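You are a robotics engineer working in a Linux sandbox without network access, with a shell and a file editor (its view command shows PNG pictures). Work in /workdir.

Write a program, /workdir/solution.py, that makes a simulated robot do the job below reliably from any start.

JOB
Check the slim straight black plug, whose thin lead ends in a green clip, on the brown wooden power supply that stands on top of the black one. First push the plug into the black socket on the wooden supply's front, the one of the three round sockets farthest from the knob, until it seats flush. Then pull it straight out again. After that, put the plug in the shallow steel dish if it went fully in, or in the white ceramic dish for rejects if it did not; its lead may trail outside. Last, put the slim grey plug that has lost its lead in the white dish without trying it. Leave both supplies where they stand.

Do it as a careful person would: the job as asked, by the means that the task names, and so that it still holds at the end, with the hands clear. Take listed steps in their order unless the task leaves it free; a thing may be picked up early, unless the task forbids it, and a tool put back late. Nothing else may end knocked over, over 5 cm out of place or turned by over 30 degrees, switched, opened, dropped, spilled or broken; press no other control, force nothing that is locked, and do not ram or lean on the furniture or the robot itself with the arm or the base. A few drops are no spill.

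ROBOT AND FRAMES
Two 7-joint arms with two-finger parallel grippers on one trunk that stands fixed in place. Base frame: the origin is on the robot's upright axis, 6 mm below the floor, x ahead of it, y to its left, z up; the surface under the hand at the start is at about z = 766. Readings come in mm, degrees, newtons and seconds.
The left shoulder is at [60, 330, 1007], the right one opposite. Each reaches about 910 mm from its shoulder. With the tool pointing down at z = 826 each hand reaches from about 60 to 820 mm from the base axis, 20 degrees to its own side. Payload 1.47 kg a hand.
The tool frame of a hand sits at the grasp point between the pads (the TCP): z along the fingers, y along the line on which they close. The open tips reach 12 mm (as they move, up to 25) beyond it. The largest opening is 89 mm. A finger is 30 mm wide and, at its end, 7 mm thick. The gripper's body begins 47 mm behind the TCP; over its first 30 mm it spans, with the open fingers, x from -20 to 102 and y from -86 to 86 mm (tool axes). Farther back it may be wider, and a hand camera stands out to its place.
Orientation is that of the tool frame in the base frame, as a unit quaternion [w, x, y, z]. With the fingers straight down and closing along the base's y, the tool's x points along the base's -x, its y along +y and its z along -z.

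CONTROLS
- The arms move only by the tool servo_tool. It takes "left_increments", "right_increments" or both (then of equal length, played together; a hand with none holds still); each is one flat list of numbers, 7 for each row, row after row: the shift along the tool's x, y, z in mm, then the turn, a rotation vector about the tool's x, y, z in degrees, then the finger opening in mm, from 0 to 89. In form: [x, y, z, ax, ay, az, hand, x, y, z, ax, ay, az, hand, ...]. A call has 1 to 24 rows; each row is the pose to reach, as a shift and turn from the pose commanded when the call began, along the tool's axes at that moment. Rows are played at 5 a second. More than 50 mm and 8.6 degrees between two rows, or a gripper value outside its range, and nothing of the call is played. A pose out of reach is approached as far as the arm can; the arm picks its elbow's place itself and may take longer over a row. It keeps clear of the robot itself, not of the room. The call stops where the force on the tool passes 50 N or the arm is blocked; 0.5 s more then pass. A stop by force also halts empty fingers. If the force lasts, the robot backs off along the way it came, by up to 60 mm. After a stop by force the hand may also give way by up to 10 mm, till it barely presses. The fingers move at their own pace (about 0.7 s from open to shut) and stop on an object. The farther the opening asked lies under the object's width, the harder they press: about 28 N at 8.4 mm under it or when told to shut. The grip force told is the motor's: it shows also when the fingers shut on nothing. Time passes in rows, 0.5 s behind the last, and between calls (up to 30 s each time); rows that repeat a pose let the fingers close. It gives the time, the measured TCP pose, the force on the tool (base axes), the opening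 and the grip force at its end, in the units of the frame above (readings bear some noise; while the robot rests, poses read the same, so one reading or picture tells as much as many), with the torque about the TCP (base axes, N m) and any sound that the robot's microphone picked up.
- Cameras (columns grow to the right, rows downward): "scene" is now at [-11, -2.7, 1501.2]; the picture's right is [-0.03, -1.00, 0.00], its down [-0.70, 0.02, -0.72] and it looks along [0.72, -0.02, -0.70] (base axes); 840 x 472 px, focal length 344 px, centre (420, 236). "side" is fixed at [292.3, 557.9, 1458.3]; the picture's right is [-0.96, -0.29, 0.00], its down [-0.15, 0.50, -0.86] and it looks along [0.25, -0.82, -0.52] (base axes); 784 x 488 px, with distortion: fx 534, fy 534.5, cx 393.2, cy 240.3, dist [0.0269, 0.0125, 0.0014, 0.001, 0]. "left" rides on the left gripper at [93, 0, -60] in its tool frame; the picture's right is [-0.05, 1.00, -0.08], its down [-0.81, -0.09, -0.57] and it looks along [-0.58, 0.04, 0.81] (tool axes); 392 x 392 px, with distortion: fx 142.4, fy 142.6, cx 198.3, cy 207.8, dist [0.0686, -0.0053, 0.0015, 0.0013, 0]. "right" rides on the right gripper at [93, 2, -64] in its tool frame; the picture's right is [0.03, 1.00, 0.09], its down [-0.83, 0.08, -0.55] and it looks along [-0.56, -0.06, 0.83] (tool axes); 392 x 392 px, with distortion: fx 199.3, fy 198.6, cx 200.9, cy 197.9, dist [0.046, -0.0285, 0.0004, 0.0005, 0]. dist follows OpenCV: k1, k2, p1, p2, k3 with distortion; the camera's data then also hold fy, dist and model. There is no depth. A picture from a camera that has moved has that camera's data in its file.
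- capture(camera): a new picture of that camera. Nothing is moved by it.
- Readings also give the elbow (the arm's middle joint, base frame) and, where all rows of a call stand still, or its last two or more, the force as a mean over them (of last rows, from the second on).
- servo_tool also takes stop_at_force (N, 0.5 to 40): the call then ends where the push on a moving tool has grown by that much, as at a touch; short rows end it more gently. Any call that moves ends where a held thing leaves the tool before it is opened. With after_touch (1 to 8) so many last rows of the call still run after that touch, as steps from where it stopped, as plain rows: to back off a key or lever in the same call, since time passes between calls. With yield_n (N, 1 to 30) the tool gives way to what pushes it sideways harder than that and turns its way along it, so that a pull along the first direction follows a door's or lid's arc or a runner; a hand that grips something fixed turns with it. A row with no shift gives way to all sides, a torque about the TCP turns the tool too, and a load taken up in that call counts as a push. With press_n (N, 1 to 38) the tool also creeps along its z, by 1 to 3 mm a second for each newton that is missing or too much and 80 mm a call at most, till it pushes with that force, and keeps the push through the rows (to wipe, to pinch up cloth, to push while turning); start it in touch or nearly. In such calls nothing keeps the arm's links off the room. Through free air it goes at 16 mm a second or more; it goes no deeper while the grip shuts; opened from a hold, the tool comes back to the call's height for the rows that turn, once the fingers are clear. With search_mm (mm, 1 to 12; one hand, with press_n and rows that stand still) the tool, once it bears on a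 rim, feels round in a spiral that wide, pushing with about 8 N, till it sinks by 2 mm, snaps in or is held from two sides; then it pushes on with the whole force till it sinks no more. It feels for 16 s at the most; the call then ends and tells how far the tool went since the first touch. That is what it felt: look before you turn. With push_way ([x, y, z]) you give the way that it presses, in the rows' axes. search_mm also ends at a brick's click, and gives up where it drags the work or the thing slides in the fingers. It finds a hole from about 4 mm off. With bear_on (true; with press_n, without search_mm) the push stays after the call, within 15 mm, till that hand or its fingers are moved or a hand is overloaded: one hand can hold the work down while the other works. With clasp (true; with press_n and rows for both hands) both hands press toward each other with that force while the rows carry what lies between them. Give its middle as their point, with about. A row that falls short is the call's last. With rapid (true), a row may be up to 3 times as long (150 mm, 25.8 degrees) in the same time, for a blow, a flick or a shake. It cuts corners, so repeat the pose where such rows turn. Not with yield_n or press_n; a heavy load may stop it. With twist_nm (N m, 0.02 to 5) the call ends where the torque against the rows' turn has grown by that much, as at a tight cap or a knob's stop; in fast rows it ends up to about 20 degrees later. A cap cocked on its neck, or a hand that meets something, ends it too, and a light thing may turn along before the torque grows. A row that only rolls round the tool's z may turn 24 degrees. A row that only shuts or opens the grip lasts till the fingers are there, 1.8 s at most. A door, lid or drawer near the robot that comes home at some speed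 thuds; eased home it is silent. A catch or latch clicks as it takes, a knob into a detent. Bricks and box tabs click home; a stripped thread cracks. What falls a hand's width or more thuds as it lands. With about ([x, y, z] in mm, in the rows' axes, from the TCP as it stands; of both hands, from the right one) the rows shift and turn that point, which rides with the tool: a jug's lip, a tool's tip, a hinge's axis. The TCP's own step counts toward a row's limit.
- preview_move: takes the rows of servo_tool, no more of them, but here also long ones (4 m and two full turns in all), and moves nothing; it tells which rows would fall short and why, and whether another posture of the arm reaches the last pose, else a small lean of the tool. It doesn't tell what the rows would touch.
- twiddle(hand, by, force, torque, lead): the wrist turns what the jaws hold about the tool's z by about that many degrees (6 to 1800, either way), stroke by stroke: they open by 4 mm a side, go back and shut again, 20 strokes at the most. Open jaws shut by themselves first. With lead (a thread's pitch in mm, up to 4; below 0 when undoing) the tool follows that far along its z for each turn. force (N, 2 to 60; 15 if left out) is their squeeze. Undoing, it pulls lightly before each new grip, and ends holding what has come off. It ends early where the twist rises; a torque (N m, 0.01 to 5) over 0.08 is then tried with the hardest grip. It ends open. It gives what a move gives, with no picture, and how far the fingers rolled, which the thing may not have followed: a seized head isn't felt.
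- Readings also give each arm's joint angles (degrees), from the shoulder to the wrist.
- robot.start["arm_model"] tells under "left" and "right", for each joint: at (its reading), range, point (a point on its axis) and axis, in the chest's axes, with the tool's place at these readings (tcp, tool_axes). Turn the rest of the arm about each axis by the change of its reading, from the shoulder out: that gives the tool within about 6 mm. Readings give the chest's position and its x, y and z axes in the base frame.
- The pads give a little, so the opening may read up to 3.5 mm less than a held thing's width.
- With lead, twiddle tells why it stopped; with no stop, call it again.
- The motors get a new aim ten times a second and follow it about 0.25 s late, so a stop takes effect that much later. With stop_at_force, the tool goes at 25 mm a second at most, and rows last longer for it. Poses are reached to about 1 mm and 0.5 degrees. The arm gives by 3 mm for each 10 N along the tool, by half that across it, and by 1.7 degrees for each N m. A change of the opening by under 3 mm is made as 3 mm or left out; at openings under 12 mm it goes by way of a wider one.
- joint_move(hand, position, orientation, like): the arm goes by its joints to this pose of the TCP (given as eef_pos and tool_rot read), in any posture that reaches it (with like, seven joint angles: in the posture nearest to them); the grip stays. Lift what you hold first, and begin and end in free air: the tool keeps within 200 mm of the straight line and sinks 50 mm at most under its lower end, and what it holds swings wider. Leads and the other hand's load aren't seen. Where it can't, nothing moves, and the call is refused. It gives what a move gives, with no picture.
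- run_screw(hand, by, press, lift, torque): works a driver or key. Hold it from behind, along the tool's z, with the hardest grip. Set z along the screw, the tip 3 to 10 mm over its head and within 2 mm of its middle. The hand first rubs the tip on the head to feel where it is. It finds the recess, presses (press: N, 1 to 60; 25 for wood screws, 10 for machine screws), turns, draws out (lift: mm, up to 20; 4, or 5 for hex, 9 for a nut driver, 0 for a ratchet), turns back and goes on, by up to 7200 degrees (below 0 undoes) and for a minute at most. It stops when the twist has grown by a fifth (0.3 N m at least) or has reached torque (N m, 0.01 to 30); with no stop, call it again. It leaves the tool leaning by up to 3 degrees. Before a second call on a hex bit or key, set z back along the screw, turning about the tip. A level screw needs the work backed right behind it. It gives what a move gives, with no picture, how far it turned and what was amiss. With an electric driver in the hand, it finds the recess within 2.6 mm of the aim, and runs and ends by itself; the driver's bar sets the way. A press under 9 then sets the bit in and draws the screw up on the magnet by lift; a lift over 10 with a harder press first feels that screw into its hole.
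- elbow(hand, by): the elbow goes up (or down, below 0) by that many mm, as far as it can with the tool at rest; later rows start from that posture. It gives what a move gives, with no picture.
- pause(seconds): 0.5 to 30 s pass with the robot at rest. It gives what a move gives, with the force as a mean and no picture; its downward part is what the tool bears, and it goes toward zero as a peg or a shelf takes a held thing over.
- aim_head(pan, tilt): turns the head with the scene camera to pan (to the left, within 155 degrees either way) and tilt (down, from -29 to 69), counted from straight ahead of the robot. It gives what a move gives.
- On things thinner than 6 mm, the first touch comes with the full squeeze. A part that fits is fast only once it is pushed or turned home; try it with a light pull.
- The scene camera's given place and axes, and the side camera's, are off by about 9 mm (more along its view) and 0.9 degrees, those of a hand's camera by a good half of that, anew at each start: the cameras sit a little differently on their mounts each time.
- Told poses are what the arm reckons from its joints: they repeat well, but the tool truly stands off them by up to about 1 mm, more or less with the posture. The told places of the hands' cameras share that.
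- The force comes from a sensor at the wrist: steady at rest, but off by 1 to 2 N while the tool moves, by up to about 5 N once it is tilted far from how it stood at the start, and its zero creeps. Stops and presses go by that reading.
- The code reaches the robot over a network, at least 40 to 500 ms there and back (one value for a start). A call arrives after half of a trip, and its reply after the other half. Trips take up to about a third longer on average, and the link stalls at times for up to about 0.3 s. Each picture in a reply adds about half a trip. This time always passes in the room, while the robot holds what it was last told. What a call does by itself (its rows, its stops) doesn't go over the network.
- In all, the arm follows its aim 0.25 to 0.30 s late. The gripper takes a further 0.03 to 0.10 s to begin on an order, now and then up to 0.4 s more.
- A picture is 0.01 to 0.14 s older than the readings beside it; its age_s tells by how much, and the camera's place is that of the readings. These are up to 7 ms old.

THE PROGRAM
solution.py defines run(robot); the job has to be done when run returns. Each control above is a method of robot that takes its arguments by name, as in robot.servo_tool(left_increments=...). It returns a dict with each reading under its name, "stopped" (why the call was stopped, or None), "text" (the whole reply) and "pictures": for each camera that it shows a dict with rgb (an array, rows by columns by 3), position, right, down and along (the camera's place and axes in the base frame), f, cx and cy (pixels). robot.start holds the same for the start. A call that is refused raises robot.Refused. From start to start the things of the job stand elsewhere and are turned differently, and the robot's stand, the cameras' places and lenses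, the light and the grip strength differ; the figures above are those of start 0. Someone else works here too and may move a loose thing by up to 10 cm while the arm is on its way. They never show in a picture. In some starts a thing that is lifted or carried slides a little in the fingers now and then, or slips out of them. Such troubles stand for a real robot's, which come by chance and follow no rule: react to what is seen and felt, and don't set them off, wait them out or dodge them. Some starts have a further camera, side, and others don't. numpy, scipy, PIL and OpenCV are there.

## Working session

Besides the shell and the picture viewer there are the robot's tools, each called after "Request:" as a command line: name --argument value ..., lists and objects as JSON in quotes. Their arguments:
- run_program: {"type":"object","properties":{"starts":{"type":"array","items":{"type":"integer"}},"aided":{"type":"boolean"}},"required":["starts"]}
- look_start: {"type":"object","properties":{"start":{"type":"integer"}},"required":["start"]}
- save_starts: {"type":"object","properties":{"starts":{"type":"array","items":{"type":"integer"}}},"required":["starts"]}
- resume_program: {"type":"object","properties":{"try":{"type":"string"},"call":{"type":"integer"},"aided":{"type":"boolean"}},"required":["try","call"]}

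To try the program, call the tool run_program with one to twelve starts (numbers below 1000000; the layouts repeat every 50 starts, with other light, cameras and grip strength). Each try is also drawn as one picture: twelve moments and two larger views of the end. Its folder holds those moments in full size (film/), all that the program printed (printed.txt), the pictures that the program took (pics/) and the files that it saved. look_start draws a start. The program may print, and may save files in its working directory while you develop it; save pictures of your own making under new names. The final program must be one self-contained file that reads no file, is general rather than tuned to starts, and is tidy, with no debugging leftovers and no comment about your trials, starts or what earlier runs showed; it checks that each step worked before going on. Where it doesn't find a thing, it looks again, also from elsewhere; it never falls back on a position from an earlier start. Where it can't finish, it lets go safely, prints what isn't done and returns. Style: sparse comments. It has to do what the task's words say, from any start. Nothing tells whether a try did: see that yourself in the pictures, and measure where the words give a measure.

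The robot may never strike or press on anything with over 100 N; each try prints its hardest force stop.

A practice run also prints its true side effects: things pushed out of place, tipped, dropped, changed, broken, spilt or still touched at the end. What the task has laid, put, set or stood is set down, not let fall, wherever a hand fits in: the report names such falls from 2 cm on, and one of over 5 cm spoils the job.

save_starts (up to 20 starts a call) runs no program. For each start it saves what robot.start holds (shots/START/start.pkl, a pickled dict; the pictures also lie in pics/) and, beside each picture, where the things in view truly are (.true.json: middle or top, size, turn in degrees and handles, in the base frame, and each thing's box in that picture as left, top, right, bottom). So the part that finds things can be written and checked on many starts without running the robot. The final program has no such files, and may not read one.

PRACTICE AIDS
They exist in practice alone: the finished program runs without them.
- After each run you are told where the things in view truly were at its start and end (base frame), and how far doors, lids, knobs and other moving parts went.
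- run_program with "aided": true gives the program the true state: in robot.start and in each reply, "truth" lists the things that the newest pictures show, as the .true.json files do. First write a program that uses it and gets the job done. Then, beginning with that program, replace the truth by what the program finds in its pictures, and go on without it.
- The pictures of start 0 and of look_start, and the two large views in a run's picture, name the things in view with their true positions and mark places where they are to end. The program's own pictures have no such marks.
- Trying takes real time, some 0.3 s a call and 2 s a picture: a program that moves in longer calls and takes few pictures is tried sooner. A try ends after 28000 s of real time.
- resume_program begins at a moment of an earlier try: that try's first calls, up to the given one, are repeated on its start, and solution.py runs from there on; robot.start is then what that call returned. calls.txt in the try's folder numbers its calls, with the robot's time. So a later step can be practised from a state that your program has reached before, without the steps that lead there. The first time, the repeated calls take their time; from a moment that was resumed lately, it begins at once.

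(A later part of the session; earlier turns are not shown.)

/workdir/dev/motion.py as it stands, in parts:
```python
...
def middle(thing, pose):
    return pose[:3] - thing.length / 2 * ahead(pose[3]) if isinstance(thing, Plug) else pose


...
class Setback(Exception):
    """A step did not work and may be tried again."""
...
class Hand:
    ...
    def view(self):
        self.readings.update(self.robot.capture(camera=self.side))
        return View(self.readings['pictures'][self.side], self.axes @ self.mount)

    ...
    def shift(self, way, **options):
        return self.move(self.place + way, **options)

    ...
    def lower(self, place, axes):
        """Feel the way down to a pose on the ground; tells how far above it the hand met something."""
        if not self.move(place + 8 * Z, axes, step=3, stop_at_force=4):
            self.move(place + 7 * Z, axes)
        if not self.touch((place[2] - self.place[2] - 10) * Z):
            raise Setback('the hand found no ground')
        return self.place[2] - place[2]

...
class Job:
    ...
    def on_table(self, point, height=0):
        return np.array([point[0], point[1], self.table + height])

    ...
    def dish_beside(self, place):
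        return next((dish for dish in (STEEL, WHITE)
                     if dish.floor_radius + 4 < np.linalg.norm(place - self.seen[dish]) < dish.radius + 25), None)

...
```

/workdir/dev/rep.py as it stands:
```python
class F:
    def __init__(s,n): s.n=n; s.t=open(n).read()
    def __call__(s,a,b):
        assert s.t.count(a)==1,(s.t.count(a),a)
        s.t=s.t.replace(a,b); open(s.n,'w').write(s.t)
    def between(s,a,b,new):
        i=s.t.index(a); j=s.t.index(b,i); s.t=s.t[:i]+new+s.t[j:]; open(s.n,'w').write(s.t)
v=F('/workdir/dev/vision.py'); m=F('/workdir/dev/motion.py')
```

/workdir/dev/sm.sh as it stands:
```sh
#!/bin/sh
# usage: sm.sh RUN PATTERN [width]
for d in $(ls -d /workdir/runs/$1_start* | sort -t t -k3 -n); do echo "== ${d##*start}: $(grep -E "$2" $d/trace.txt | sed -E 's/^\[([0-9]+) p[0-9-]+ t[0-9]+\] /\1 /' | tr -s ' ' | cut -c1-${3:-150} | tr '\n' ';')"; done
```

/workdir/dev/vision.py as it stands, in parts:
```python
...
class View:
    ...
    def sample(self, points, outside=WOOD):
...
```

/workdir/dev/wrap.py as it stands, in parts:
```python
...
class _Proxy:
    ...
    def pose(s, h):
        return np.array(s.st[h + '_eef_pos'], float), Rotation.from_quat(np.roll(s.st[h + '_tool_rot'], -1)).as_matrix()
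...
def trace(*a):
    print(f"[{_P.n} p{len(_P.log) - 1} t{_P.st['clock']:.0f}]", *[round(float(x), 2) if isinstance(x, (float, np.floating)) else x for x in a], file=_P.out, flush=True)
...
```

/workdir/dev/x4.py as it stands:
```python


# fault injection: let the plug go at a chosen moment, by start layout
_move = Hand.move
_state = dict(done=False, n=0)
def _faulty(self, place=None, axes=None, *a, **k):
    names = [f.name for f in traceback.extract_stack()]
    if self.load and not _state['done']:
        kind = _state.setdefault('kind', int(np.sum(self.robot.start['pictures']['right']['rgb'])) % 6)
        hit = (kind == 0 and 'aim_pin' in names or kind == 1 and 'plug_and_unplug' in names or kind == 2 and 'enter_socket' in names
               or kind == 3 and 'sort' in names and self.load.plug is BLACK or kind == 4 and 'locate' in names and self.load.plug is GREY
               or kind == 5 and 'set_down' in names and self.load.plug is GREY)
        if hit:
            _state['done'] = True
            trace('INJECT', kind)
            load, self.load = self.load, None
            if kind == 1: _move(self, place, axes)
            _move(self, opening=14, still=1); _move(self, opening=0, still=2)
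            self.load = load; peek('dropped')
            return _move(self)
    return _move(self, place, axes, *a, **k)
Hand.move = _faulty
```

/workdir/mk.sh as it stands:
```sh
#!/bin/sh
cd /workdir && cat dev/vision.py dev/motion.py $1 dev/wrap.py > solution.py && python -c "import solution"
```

```bash
cd /workdir/dev && python - <<'E'
from rep import *
v.between("    def score(feet, width):","    rough = np.concatenate",'''    def whiteness(feet, radius, depth=0):
        """Two measures by which a dish beats the yellow cloth and the bluish floor."""
        rim = feet[..., None, :] + (dish.height - depth) * Z
        return view.sample(rim + radius * outward) @ np.float32([[-1, 0, 2], [-2, 2, 1]]).T

    def score(feet, width):
        outer = np.maximum(whiteness(feet, dish.radius + width), whiteness(feet, dish.radius + width + 5)) + 5
        inner = whiteness(feet, dish.radius - width), whiteness(feet, 0.7 * dish.floor_radius, 5)
        edge, bright = (np.tanh((inside - outer).max(-1).clip(0) / 20).mean(-1) for inside in inner)
        return np.minimum(edge, bright) + edge / 10

''')
v("37, 48, 0.85)","37, 48, 0.8)"); v("25, 25, 0.87)","25, 25, 0.76)")
m("                    if score > dish.score:\n","                    if score > 0.9:\n")
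m.between("    def draw_out(self","        place = self.on_table(middle(plug, pose) - 25",'''    def blocked_side(self, plug, pose):
        """The heading from a plug to what it lies against; either side in turn where that was only felt."""
        place = middle(plug, pose)
        dish = self.dish_beside(place)
        if dish:
            x, y, _ = self.seen[dish] - place
            return np.degrees(np.arctan2(y, x))
        bumps = sum(np.linalg.norm(bump - place) < 15 for bump in self.bumps)
        return pose[3] + 90 * (-1) ** bumps if bumps else None

    def draw_out(self, plug, pose, inward):
        """Pinch a plug that lies against something from the free side, and draw it clear."""
        hand = self.right
''')
m('''        hand.lower(place, axes)
        hand.shift(2.5 * Z)
''','''        self.lower_beside(plug, pose, place, axes)
        hand.shift(2.5 * Z)
''')
m('''        height = hand.lower(place, axes)
        trace('touch', hand.place - place)
        if height > 7:
            self.bumps.append(middle(plug, close))
            raise Setback(f'something is in the way beside the {plug.name}')
''','''        height = self.lower_beside(plug, close, place, axes)
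''')
m('''    def pick(self, plug''','''    def lower_beside(self, plug, pose, place, axes):
        height = self.right.lower(place, axes)
        trace('touch', self.right.place - place)
        if height > 7:
            self.bumps.append(middle(plug, pose))
            raise Setback(f'something is in the way beside the {plug.name}')
        return height

    def pick(self, plug''')
m.between("        dish = self.dish_beside(middle(plug, pose))\n        if dish and","        for grasp in sorted(",'''        inward = self.blocked_side(plug, pose)
        if inward is not None and min(counts.values()):
            self.draw_out(plug, pose, inward)
            raise Setback(f'the {plug.name} had to be drawn clear')
''')
m("for attempt in range(7):","for attempt in range(10):")
E
cd .. && ./mk.sh dev/x4.py
```

```text
(no output)
```

Request:
run_program --starts '[300,315,311,314,301,312]' --aided true

```text
start 300: the program ran to its end; ended at 800 s after 298 calls; force stops 0; side effects: none; picture: runs/042_start300/film.png
truly, at the start (base frame, mm): straight black plug middle [520.0, -89.0, 765.0], turned -2.0 degrees; wooden power supply middle [852.0, -144.0, 934.0], turned -95.0 degrees; steel parts dish middle [457.0, -226.0, 770.0], turned 175.0 degrees; straight grey plug middle [447.0, -8.0, 765.0], turned -85.0 degrees; white solvent dish middle [559.0, 32.0, 778.0], turned 177.0 degrees; thin green-clip lead middle [446.0, -241.0, 769.0]
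truly, at the end (base frame, mm): straight black plug middle [691.0, -74.0, 797.0], turned -106.0 degrees; wooden power supply middle [864.0, -141.0, 935.0], turned -106.0 degrees; steel parts dish middle [457.0, -226.0, 770.0], turned 175.0 degrees; straight grey plug middle [447.0, -8.0, 765.0], turned -85.0 degrees; white solvent dish middle [559.0, 32.0, 778.0], turned 177.0 degrees; wooden supply switch middle [766.0, -155.0, 952.0], turned to -12.0 degrees (shut -12.0, open 12.0); wooden supply knob middle [763.0, -157.0, 924.0], turned to -135.0 degrees (shut -135.0, open 135.0); voltage knob middle [765.0, -141.0, 814.0], turned to -135.0 degrees (shut -135.0, open 135.0); dc power supply middle [842.0, -125.0, 831.0], turned -103.0 degrees; dc supply switch middle [765.0, -142.0, 785.0], turned to -12.0 degrees (shut -12.0, open 12.0); flux tub middle [660.0, -95.0, 777.0], turned -102.0 degrees; angled red plug middle [770.0, -109.0, 777.0], turned -103.0 degrees; angled black plug middle [777.0, -80.0, 777.0], turned -103.0 degrees; iron temperature wheel middle [670.0, -190.0, 779.0], turned to 25.0 degrees (shut -125.0, open 125.0); red supply lead middle [720.0, -25.0, 766.0]; soldering iron middle [731.0, -194.0, 773.0], turned -1.0 degrees
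truly, parts that move: wooden supply switch turns from -12 (shut) to 12 (open) degrees: -12 at the start, -12 to -12 on the way, -12 at the end; wooden supply knob turns from -135 (shut) to 135 (open) degrees: -135 at the start, -135 to -135 on the way, -135 at the end; iron temperature wheel turns from -125 (shut) to 125 (open) degrees: 25 at the start, 25 to 25 on the way, 25 at the end; voltage knob turns from -135 (shut) to 135 (open) degrees: -135 at the start, -135 to -135 on the way, -135 at the end; dc supply switch turns from -12 (shut) to 12 (open) degrees: -12 at the start, -12 to -12 on the way, -12 at the end; nipper handle turns from 0 (shut) to 30 (open) degrees: 29.8 at the start, 29.8 to 29.8 on the way, 29.8 at the end; tweezer leaf turns from 0 (shut) to 3 (open) degrees: 3.2 at the start, 3.2 to 3.2 on the way, 3.2 at the end
Setback: the black plug left the fingers
Setback: something is in the way beside the black plug
Setback: something is in the way beside the black plug
Setback: the right hand did not reach [703. -98. 831.]
Setback: something is in the way beside the black plug
Setback: something is in the way beside the black plug
Setback: something is in the way beside the black plug
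Setback: something is in the way beside the black plug
Setback: something is in the way beside the black plug
Setback: something is in the way beside the black plug
Not done: push the black plug in and pull it out; put the black plug in its dish; put the grey plug in the white dish; see that both plugs are still in their dishes.

start 315: the program ran to its end; ended at 385 s after 206 calls; force stops 0; side effects: none; picture: runs/042_start315/film.png
truly, at the start (base frame, mm): straight black plug middle [536.0, -33.0, 773.0], turned 3.0 degrees; wooden power supply middle [872.0, -62.0, 943.0], turned -90.0 degrees; steel parts dish middle [451.0, -169.0, 779.0], turned -29.0 degrees; straight grey plug middle [462.0, 46.0, 773.0], turned -107.0 degrees; white solvent dish middle [329.0, -50.0, 786.0], turned -25.0 degrees
truly, at the end (base frame, mm): straight black plug middle [450.0, -172.0, 779.0], turned 10.0 degrees; wooden power supply middle [871.0, -62.0, 943.0], turned -90.0 degrees; steel parts dish middle [451.0, -169.0, 779.0], turned -29.0 degrees; straight grey plug middle [328.0, -51.0, 777.0], turned 10.0 degrees; white solvent dish middle [329.0, -50.0, 786.0], turned -25.0 degrees; green test clip middle [466.0, -246.0, 774.0], turned -128.0 degrees; thin green-clip lead middle [532.0, -208.0, 777.0]; flux tub middle [604.0, -2.0, 785.0], turned -47.0 degrees; transistor heat sink middle [390.0, -454.0, 772.0], turned -33.0 degrees; iron temperature wheel middle [694.0, -123.0, 787.0], turned to 25.0 degrees (shut -125.0, open 125.0); wooden supply switch middle [781.0, -103.0, 958.0], turned to -12.0 degrees (shut -12.0, open 12.0); wooden supply knob middle [778.0, -105.0, 930.0], turned to -135.0 degrees (shut -135.0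, open 135.0)
truly, parts that move: wooden supply switch turns from -12 (shut) to 12 (open) degrees: -12 at the start, -12 to -12 on the way, -12 at the end; wooden supply knob turns from -135 (shut) to 135 (open) degrees: -135 at the start, -135 to -135 on the way, -135 at the end; iron temperature wheel turns from -125 (shut) to 125 (open) degrees: 25 at the start, 25 to 25 on the way, 25 at the end; voltage knob turns from -135 (shut) to 135 (open) degrees: -135 at the start, -135 to -135 on the way, -135 at the end; dc supply switch turns from -12 (shut) to 12 (open) degrees: -12 at the start, -12 to -12 on the way, -12 at the end; nipper handle turns from 0 (shut) to 30 (open) degrees: 29.8 at the start, 29.8 to 29.8 on the way, 29.8 at the end; tweezer leaf turns from 0 (shut) to 3 (open) degrees: 3.2 at the start, 3.2 to 3.2 on the way, 3.2 at the end
Setback: the black plug left the fingers
The black plug went fully in.
Done.

start 311: the program ran to its end; ended at 452 s after 278 calls; force stops 0; side effects: none; picture: runs/042_start311/film.png
truly, at the start (base frame, mm): straight black plug middle [473.0, 13.0, 762.0], turned 5.0 degrees; wooden power supply middle [809.0, -4.0, 931.0], turned -88.0 degrees; steel parts dish middle [405.0, -173.0, 767.0], turned -34.0 degrees; straight grey plug middle [405.0, 107.0, 762.0], turned -89.0 degrees; white solvent dish middle [285.0, 188.0, 775.0], turned 113.0 degrees
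truly, at the end (base frame, mm): straight black plug middle [406.0, -175.0, 767.0], turned 8.0 degrees; wooden power supply middle [810.0, -4.0, 931.0], turned -88.0 degrees; steel parts dish middle [405.0, -173.0, 767.0], turned -34.0 degrees; straight grey plug middle [286.0, 190.0, 766.0], turned 19.0 degrees; white solvent dish middle [285.0, 188.0, 775.0], turned 113.0 degrees; flux tub middle [537.0, -22.0, 774.0], turned -99.0 degrees; test pin lead middle [555.0, 252.0, 759.0]; green test clip middle [366.0, -146.0, 762.0], turned -140.0 degrees; yellow test pin middle [507.0, 346.0, 761.0], turned 154.0 degrees; usb test socket middle [517.0, 373.0, 761.0], turned 178.0 degrees; black crocodile clip middle [556.0, 345.0, 762.0], turned -141.0 degrees; lead junction block middle [642.0, 198.0, 763.0], turned 117.0 degrees; thin green-clip lead middle [441.0, -188.0, 764.0]; black supply lead middle [662.0, 114.0, 762.0]; red supply lead middle [668.0, 91.0, 763.0]; usb test lead middle [614.0, 326.0, 768.0]
truly, parts that move: wooden supply switch turns from -12 (shut) to 12 (open) degrees: -12 at the start, -12 to -12 on the way, -12 at the end; wooden supply knob turns from -135 (shut) to 135 (open) degrees: -135 at the start, -135 to -135 on the way, -135 at the end; voltage knob turns from -135 (shut) to 135 (open) degrees: -135 at the start, -135 to -135 on the way, -135 at the end; dc supply switch turns from -12 (shut) to 12 (open) degrees: -12 at the start, -12 to -12 on the way, -12 at the end; iron temperature wheel turns from -125 (shut) to 125 (open) degrees: 25 at the start, 25 to 25 on the way, 25 at the end; nipper handle turns from 0 (shut) to 30 (open) degrees: 29.8 at the start, 29.8 to 29.8 on the way, 29.8 at the end; tweezer leaf turns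 from 0 (shut) to 3 (open) degrees: 3.2 at the start, 3.2 to 3.2 on the way, 3.2 at the end
Setback: the black plug left the fingers
The black plug went fully in.
Done.

start 314: the program ran to its end; ended at 299 s after 197 calls; force stops 0; side effects: none; picture: runs/042_start314/film.png
truly, at the start (base frame, mm): straight black plug middle [474.0, -17.0, 756.0], turned 0.0 degrees; wooden power supply middle [804.0, -63.0, 925.0], turned -90.0 degrees; steel parts dish middle [285.0, -63.0, 761.0], turned 37.0 degrees; straight grey plug middle [404.0, 76.0, 755.0], turned -88.0 degrees; white solvent dish middle [365.0, 147.0, 768.0], turned -96.0 degrees
truly, at the end (base frame, mm): straight black plug middle [285.0, -65.0, 760.0], turned 25.0 degrees; wooden power supply middle [805.0, -63.0, 925.0], turned -91.0 degrees; steel parts dish middle [285.0, -63.0, 761.0], turned 37.0 degrees; straight grey plug middle [363.0, 148.0, 759.0], turned 3.0 degrees; white solvent dish middle [365.0, 147.0, 768.0], turned -96.0 degrees; thin green-clip lead middle [408.0, -104.0, 756.0]; flux tub middle [544.0, -39.0, 768.0], turned -51.0 degrees; test pin lead middle [577.0, 213.0, 753.0]; yellow test pin middle [537.0, 311.0, 755.0], turned 149.0 degrees; lead junction block middle [659.0, 151.0, 757.0], turned 112.0 degrees; black supply lead middle [672.0, 66.0, 755.0]; red supply lead middle [675.0, 43.0, 756.0]; green test clip middle [383.0, -227.0, 756.0], turned -143.0 degrees; usb test socket middle [550.0, 337.0, 755.0], turned 173.0 degrees; black crocodile clip middle [586.0, 306.0, 755.0], turned -146.0 degrees; iron temperature wheel middle [627.0, -115.0, 770.0], turned to 25.0 degrees (shut -125.0, open 125.0)
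truly, parts that move: wooden supply switch turns from -12 (shut) to 12 (open) degrees: -12 at the start, -12 to -12 on the way, -12 at the end; wooden supply knob turns from -135 (shut) to 135 (open) degrees: -135 at the start, -135 to -135 on the way, -135 at the end; iron temperature wheel turns from -125 (shut) to 125 (open) degrees: 25 at the start, 25 to 25 on the way, 25 at the end; voltage knob turns from -135 (shut) to 135 (open) degrees: -135 at the start, -135 to -135 on the way, -135 at the end; dc supply switch turns from -12 (shut) to 12 (open) degrees: -12 at the start, -12 to -12 on the way, -12 at the end; tweezer leaf turns from 0 (shut) to 3 (open) degrees: 3.2 at the start, 3.2 to 3.2 on the way, 3.2 at the end; nipper handle turns from 0 (shut) to 30 (open) degrees: 29.8 at the start, 29.8 to 29.8 on the way, 29.8 at the end; multimeter power button slides from 0 (shut) to 2 (open) mm: -0 at the start, -0 to -0 on the way, -0 at the end
Setback: the black plug left the fingers
The black plug went fully in.
Done.

start 301: the program ran to its end; ended at 513 s after 268 calls; force stops 0; side effects: none; picture: runs/042_start301/film.png
truly, at the start (base frame, mm): straight black plug middle [497.0, -40.0, 766.0], turned 2.0 degrees; wooden power supply middle [832.0, -73.0, 935.0], turned -91.0 degrees; steel parts dish middle [413.0, -182.0, 771.0], turned 144.0 degrees; straight grey plug middle [446.0, 43.0, 765.0], turned -82.0 degrees; white solvent dish middle [289.0, 146.0, 778.0], turned -94.0 degrees
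truly, at the end (base frame, mm): straight black plug middle [411.0, -182.0, 770.0], turned 28.0 degrees; wooden power supply middle [832.0, -73.0, 935.0], turned -91.0 degrees; steel parts dish middle [413.0, -182.0, 771.0], turned 144.0 degrees; straight grey plug middle [286.0, 145.0, 769.0], turned 18.0 degrees; white solvent dish middle [289.0, 146.0, 778.0], turned -94.0 degrees; flux tub middle [571.0, -8.0, 778.0], turned -135.0 degrees; test pin lead middle [591.0, 194.0, 763.0]; thin green-clip lead middle [485.0, -176.0, 768.0]; yellow test pin middle [548.0, 290.0, 765.0], turned 151.0 degrees; usb test socket middle [559.0, 317.0, 765.0], turned 175.0 degrees; green test clip middle [429.0, -247.0, 766.0], turned -134.0 degrees; black crocodile clip middle [596.0, 288.0, 765.0], turned -144.0 degrees; lead junction block middle [675.0, 136.0, 767.0], turned 114.0 degrees; black supply lead middle [692.0, 52.0, 765.0]; usb test lead middle [653.0, 266.0, 772.0]; red supply lead middle [696.0, 28.0, 766.0]
truly, parts that move: wooden supply switch turns from -12 (shut) to 12 (open) degrees: -12 at the start, -12 to -12 on the way, -12 at the end; wooden supply knob turns from -135 (shut) to 135 (open) degrees: -135 at the start, -135 to -135 on the way, -135 at the end; iron temperature wheel turns from -125 (shut) to 125 (open) degrees: 25 at the start, 25 to 25 on the way, 25 at the end; voltage knob turns from -135 (shut) to 135 (open) degrees: -135 at the start, -135 to -135 on the way, -135 at the end; dc supply switch turns from -12 (shut) to 12 (open) degrees: -12 at the start, -12 to -12 on the way, -12 at the end; nipper handle turns from 0 (shut) to 30 (open) degrees: 29.8 at the start, 29.8 to 29.8 on the way, 29.8 at the end; tweezer leaf turns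 from 0 (shut) to 3 (open) degrees: 3.2 at the start, 3.2 to 3.2 on the way, 3.2 at the end
Setback: the black plug left the fingers
The black plug went fully in.
Done.

start 312: the program ran to its end; ended at 794 s after 375 calls; force stops 0; side effects: none; picture: runs/042_start312/film.png
truly, at the start (base frame, mm): straight black plug middle [566.0, -36.0, 771.0], turned 1.0 degrees; wooden power supply middle [901.0, -76.0, 940.0], turned -92.0 degrees; steel parts dish middle [369.0, 126.0, 776.0], turned 60.0 degrees; straight grey plug middle [495.0, 39.0, 770.0], turned -73.0 degrees; white solvent dish middle [593.0, 56.0, 783.0], turned 171.0 degrees
truly, at the end (base frame, mm): straight black plug middle [567.0, -36.0, 771.0], turned 2.0 degrees; wooden power supply middle [901.0, -76.0, 940.0], turned -92.0 degrees; steel parts dish middle [369.0, 126.0, 776.0], turned 60.0 degrees; straight grey plug middle [495.0, 39.0, 770.0], turned -73.0 degrees; white solvent dish middle [593.0, 56.0, 783.0], turned 171.0 degrees; wooden supply switch middle [808.0, -114.0, 955.0], turned to -12.0 degrees (shut -12.0, open 12.0); thin green-clip lead middle [513.0, -173.0, 768.0]; wooden supply knob middle [806.0, -116.0, 927.0], turned to -135.0 degrees (shut -135.0, open 135.0); iron temperature wheel middle [721.0, -131.0, 785.0], turned to 25.0 degrees (shut -125.0, open 125.0); flux tub middle [718.0, 24.0, 783.0], turned -101.0 degrees; voltage knob middle [806.0, -101.0, 817.0], turned to -135.0 degrees (shut -135.0, open 135.0); soldering iron middle [782.0, -131.0, 778.0], turned 2.0 degrees; red supply lead middle [766.0, 28.0, 771.0]; angled black plug middle [804.0, -38.0, 780.0], turned -89.0 degrees; angled red plug middle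 [804.0, -68.0, 780.0], turned -89.0 degrees; black supply lead middle [762.0, 51.0, 770.0]
truly, parts that move: wooden supply switch turns from -12 (shut) to 12 (open) degrees: -12 at the start, -12 to -12 on the way, -12 at the end; wooden supply knob turns from -135 (shut) to 135 (open) degrees: -135 at the start, -135 to -135 on the way, -135 at the end; voltage knob turns from -135 (shut) to 135 (open) degrees: -135 at the start, -135 to -135 on the way, -135 at the end; dc supply switch turns from -12 (shut) to 12 (open) degrees: -12 at the start, -12 to -12 on the way, -12 at the end; iron temperature wheel turns from -125 (shut) to 125 (open) degrees: 25 at the start, 25 to 25 on the way, 25 at the end; nipper handle turns from 0 (shut) to 30 (open) degrees: 29.8 at the start, 29.8 to 29.8 on the way, 29.8 at the end
Setback: the left hand did not reach [ 832.  -23. 1011.]
Setback: the left hand did not reach [ 832.  -23. 1011.]
Setback: the left hand did not reach [ 832.  -23. 1011.]
Setback: the left hand did not reach [ 832.  -23. 1011.]
Setback: the left hand did not reach [ 832.  -23. 1011.]
Setback: the left hand did not reach [ 832.  -23. 1011.]
Setback: the left hand did not reach [ 832.  -23. 1011.]
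Setback: the left hand did not reach [ 832.  -23. 1011.]
Setback: the left hand did not reach [ 832.  -23. 1011.]
Setback: the left hand did not reach [ 832.  -23. 1011.]
Not done: push the black plug in and pull it out; put the black plug in its dish; put the grey plug in the white dish; see that both plugs are still in their dishes.
```

```bash
cd /workdir && dev/sm.sh 042 "INJECT|pinch|SETBACK|Error|change|TRUTH dropped|spot wh" 70
```

```text
== 300: 31 spot white dish [560.4 33. 761.39] 0.75;57 INJECT 1;61 TRUTH dropped black [687.0, -74.0, 797.0] -97.0 81 in tool [-75.48 ;68 SETBACK the black plug left the fingers;87 change black plug [727.6 -66.62 765.79 9.81] 0.81;95 SETBACK something is in the way beside the black plug;115 change black plug [731.42 -65.36 765.79 11.85] 0.81;120 SETBACK something is in the way beside the black plug;139 change black plug [731.66 -65.89 765.79 12.13] 0.8;144 SETBACK the right hand did not reach [703. -98. 831.];164 change black plug [731.28 -65.9 765.79 12.2 ] 0.72;170 >> servo_tool stops so far: 1 | stopped in row 2 (right hand): the;171 >> servo_tool stops so far: 1 | stopped in row 2 (right hand): the;171 SETBACK something is in the way beside the black plug;190 change black plug [691.8 -73.9 765.79 188.92] 0.71;194 >> servo_tool stops so far: 1 | stopped in row 8 (right hand): the;195 >> servo_tool stops so far: 1 | stopped in row 4 (right hand): the;195 SETBACK something is in the way beside the black plug;215 change black plug [730.91 -65.63 765.79 12.55] 0.72;221 >> servo_tool stops so far: 1 | stopped in row 3 (right hand): the;222 >> servo_tool stops so far: 1 | stopped in row 3 (right hand): the;222 SETBACK something is in the way beside the black plug;241 change black plug [691.85 -75.21 765.79 190.73] 0.69;245 >> servo_tool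 stops so far: 1 | stopped in row 11 (right hand): th;246 >> servo_tool stops so far: 1 | stopped in row 5 (right hand): the;246 SETBACK something is in the way beside the black plug;266 change black plug [731.07 -65.88 765.79 12.36] 0.71;270 >> servo_tool stops so far: 1 | stopped in row 7 (right hand): the;271 >> servo_tool stops so far: 1 | stopped in row 5 (right hand): the;271 SETBACK something is in the way beside the black plug;290 change black plug [731.26 -66.58 765.79 12.2 ] 0.71;296 >> servo_tool stops so far: 1 | stopped in row 2 (right hand): the;297 >> servo_tool stops so far: 1 | stopped in row 3 (right hand): the;297 SETBACK something is in the way beside the black plug;
== 301: 31 spot white dish [291.82 145. 761.45] 1.08;62 INJECT 2;65 TRUTH dropped black [700.0, 7.0, 769.0] -82.0 97 in tool [-109.44 8;72 SETBACK the black plug left the fingers;91 change black plug [723.15 9.97 765.85 12.43] 0.89;
== 311: 31 spot white dish [286.2 191. 757.64] 1.08;57 INJECT 1;61 TRUTH dropped black [631.0, 45.0, 762.0] -66.0 80 in tool [-95.04 1;68 SETBACK the black plug left the fingers;87 change black plug [653.3 55.82 762.04 26.46] 0.91;
== 312: 31 spot white dish [592.76 56. 765.79] 0.93;61 SETBACK the left hand did not reach [ 832. -23. 1011.];95 SETBACK the left hand did not reach [ 832. -23. 1011.];129 SETBACK the left hand did not reach [ 832. -23. 1011.];163 SETBACK the left hand did not reach [ 832. -23. 1011.];196 SETBACK the left hand did not reach [ 832. -23. 1011.];230 SETBACK the left hand did not reach [ 832. -23. 1011.];264 SETBACK the left hand did not reach [ 832. -23. 1011.];298 SETBACK the left hand did not reach [ 832. -23. 1011.];331 SETBACK the left hand did not reach [ 832. -23. 1011.];366 SETBACK the left hand did not reach [ 832. -23. 1011.];
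== 314: 31 spot white dish [363.21 147.5 750.76] 1.1;52 INJECT 0;55 TRUTH dropped black [472.0, -17.0, 756.0] -4.0 91 in tool [-121.52 ;57 SETBACK the black plug left the fingers;
== 315: 31 spot white dish [327.65 -50.5 767.9 ] 1.06;51 INJECT 0;54 TRUTH dropped black [533.0, -32.0, 773.0] 2.0 91 in tool [-121.27 -;56 SETBACK the black plug left the fingers;
```

```bash
cd /workdir && ls && ls dev && wc -l dev/vision.py dev/motion.py && cat mk.sh && cat dev/final.py
```

```text
dev
mk.sh
pics
runs
shots
solution.py
start0
tab.py
v
ba.pkl
cal.py
data.py
dishes.pkl
ds.pkl
e1.py
e2.py
e3.py
e4.py
e5.py
e6.py
e7.py
e8.py
e9.py
fd.py
final.py
final_025.py
g1.py
g10.py
g11.py
g12.py
g13.py
g14.py
g15.py
g2.py
g3.py
g4.py
g5.py
g6.py
g7.py
g8.py
g9.py
geo.py
ins.py
it.sh
jt.py
lib0.py
mg.py
motion.py
motion_v1.py
motion_v2.py
motion_v3.py
motion_v4.py
motion_v5.py
neg.pkl
o.png
pk.py
pos.pkl
rep.py
res.pkl
sheet.py
show.py
show2.py
sl.py
sm.sh
sn.py
t1.pkl
t1.py
t2.py
t3.py
t4.py
t5.py
t6.py
t7.py
t8.py
vision.py
vision_t.py
vision_v2.py
vision_v3.py
vision_v4.py
vision_v5.py
vv.py
wrap.py
x1.py
x10.py
x2.py
x3.py
x4.py
x5.py
x6.py
x7.py
x8.py
x9.py
  325 dev/vision.py
  710 dev/motion.py
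 1035 total
#!/bin/sh
cd /workdir && cat dev/vision.py dev/motion.py $1 dev/wrap.py > solution.py && python -c "import solution"
import re, ast, sys
src = open('/workdir/dev/vision.py').read() + open('/workdir/dev/motion.py').read()
out = [l for l in src.split('\n') if not re.match(r'\s*(trace|peek)\(', l) and not re.match(r'\s*self\.pokes\b', l)]
text = '\n'.join(out).rstrip('\n') + '\n'
ast.parse(text)
assert not re.search(r'trace|peek|pokes\b|truth', text), re.findall(r'.*(?:trace|peek|pokes\b|truth).*', text)
for i, l in enumerate(text.split('\n')):
    if len(l) > 120: print('long', i + 1, len(l))
open('/workdir/solution.py', 'w').write(text)
print('lines', text.count('\n'))
```

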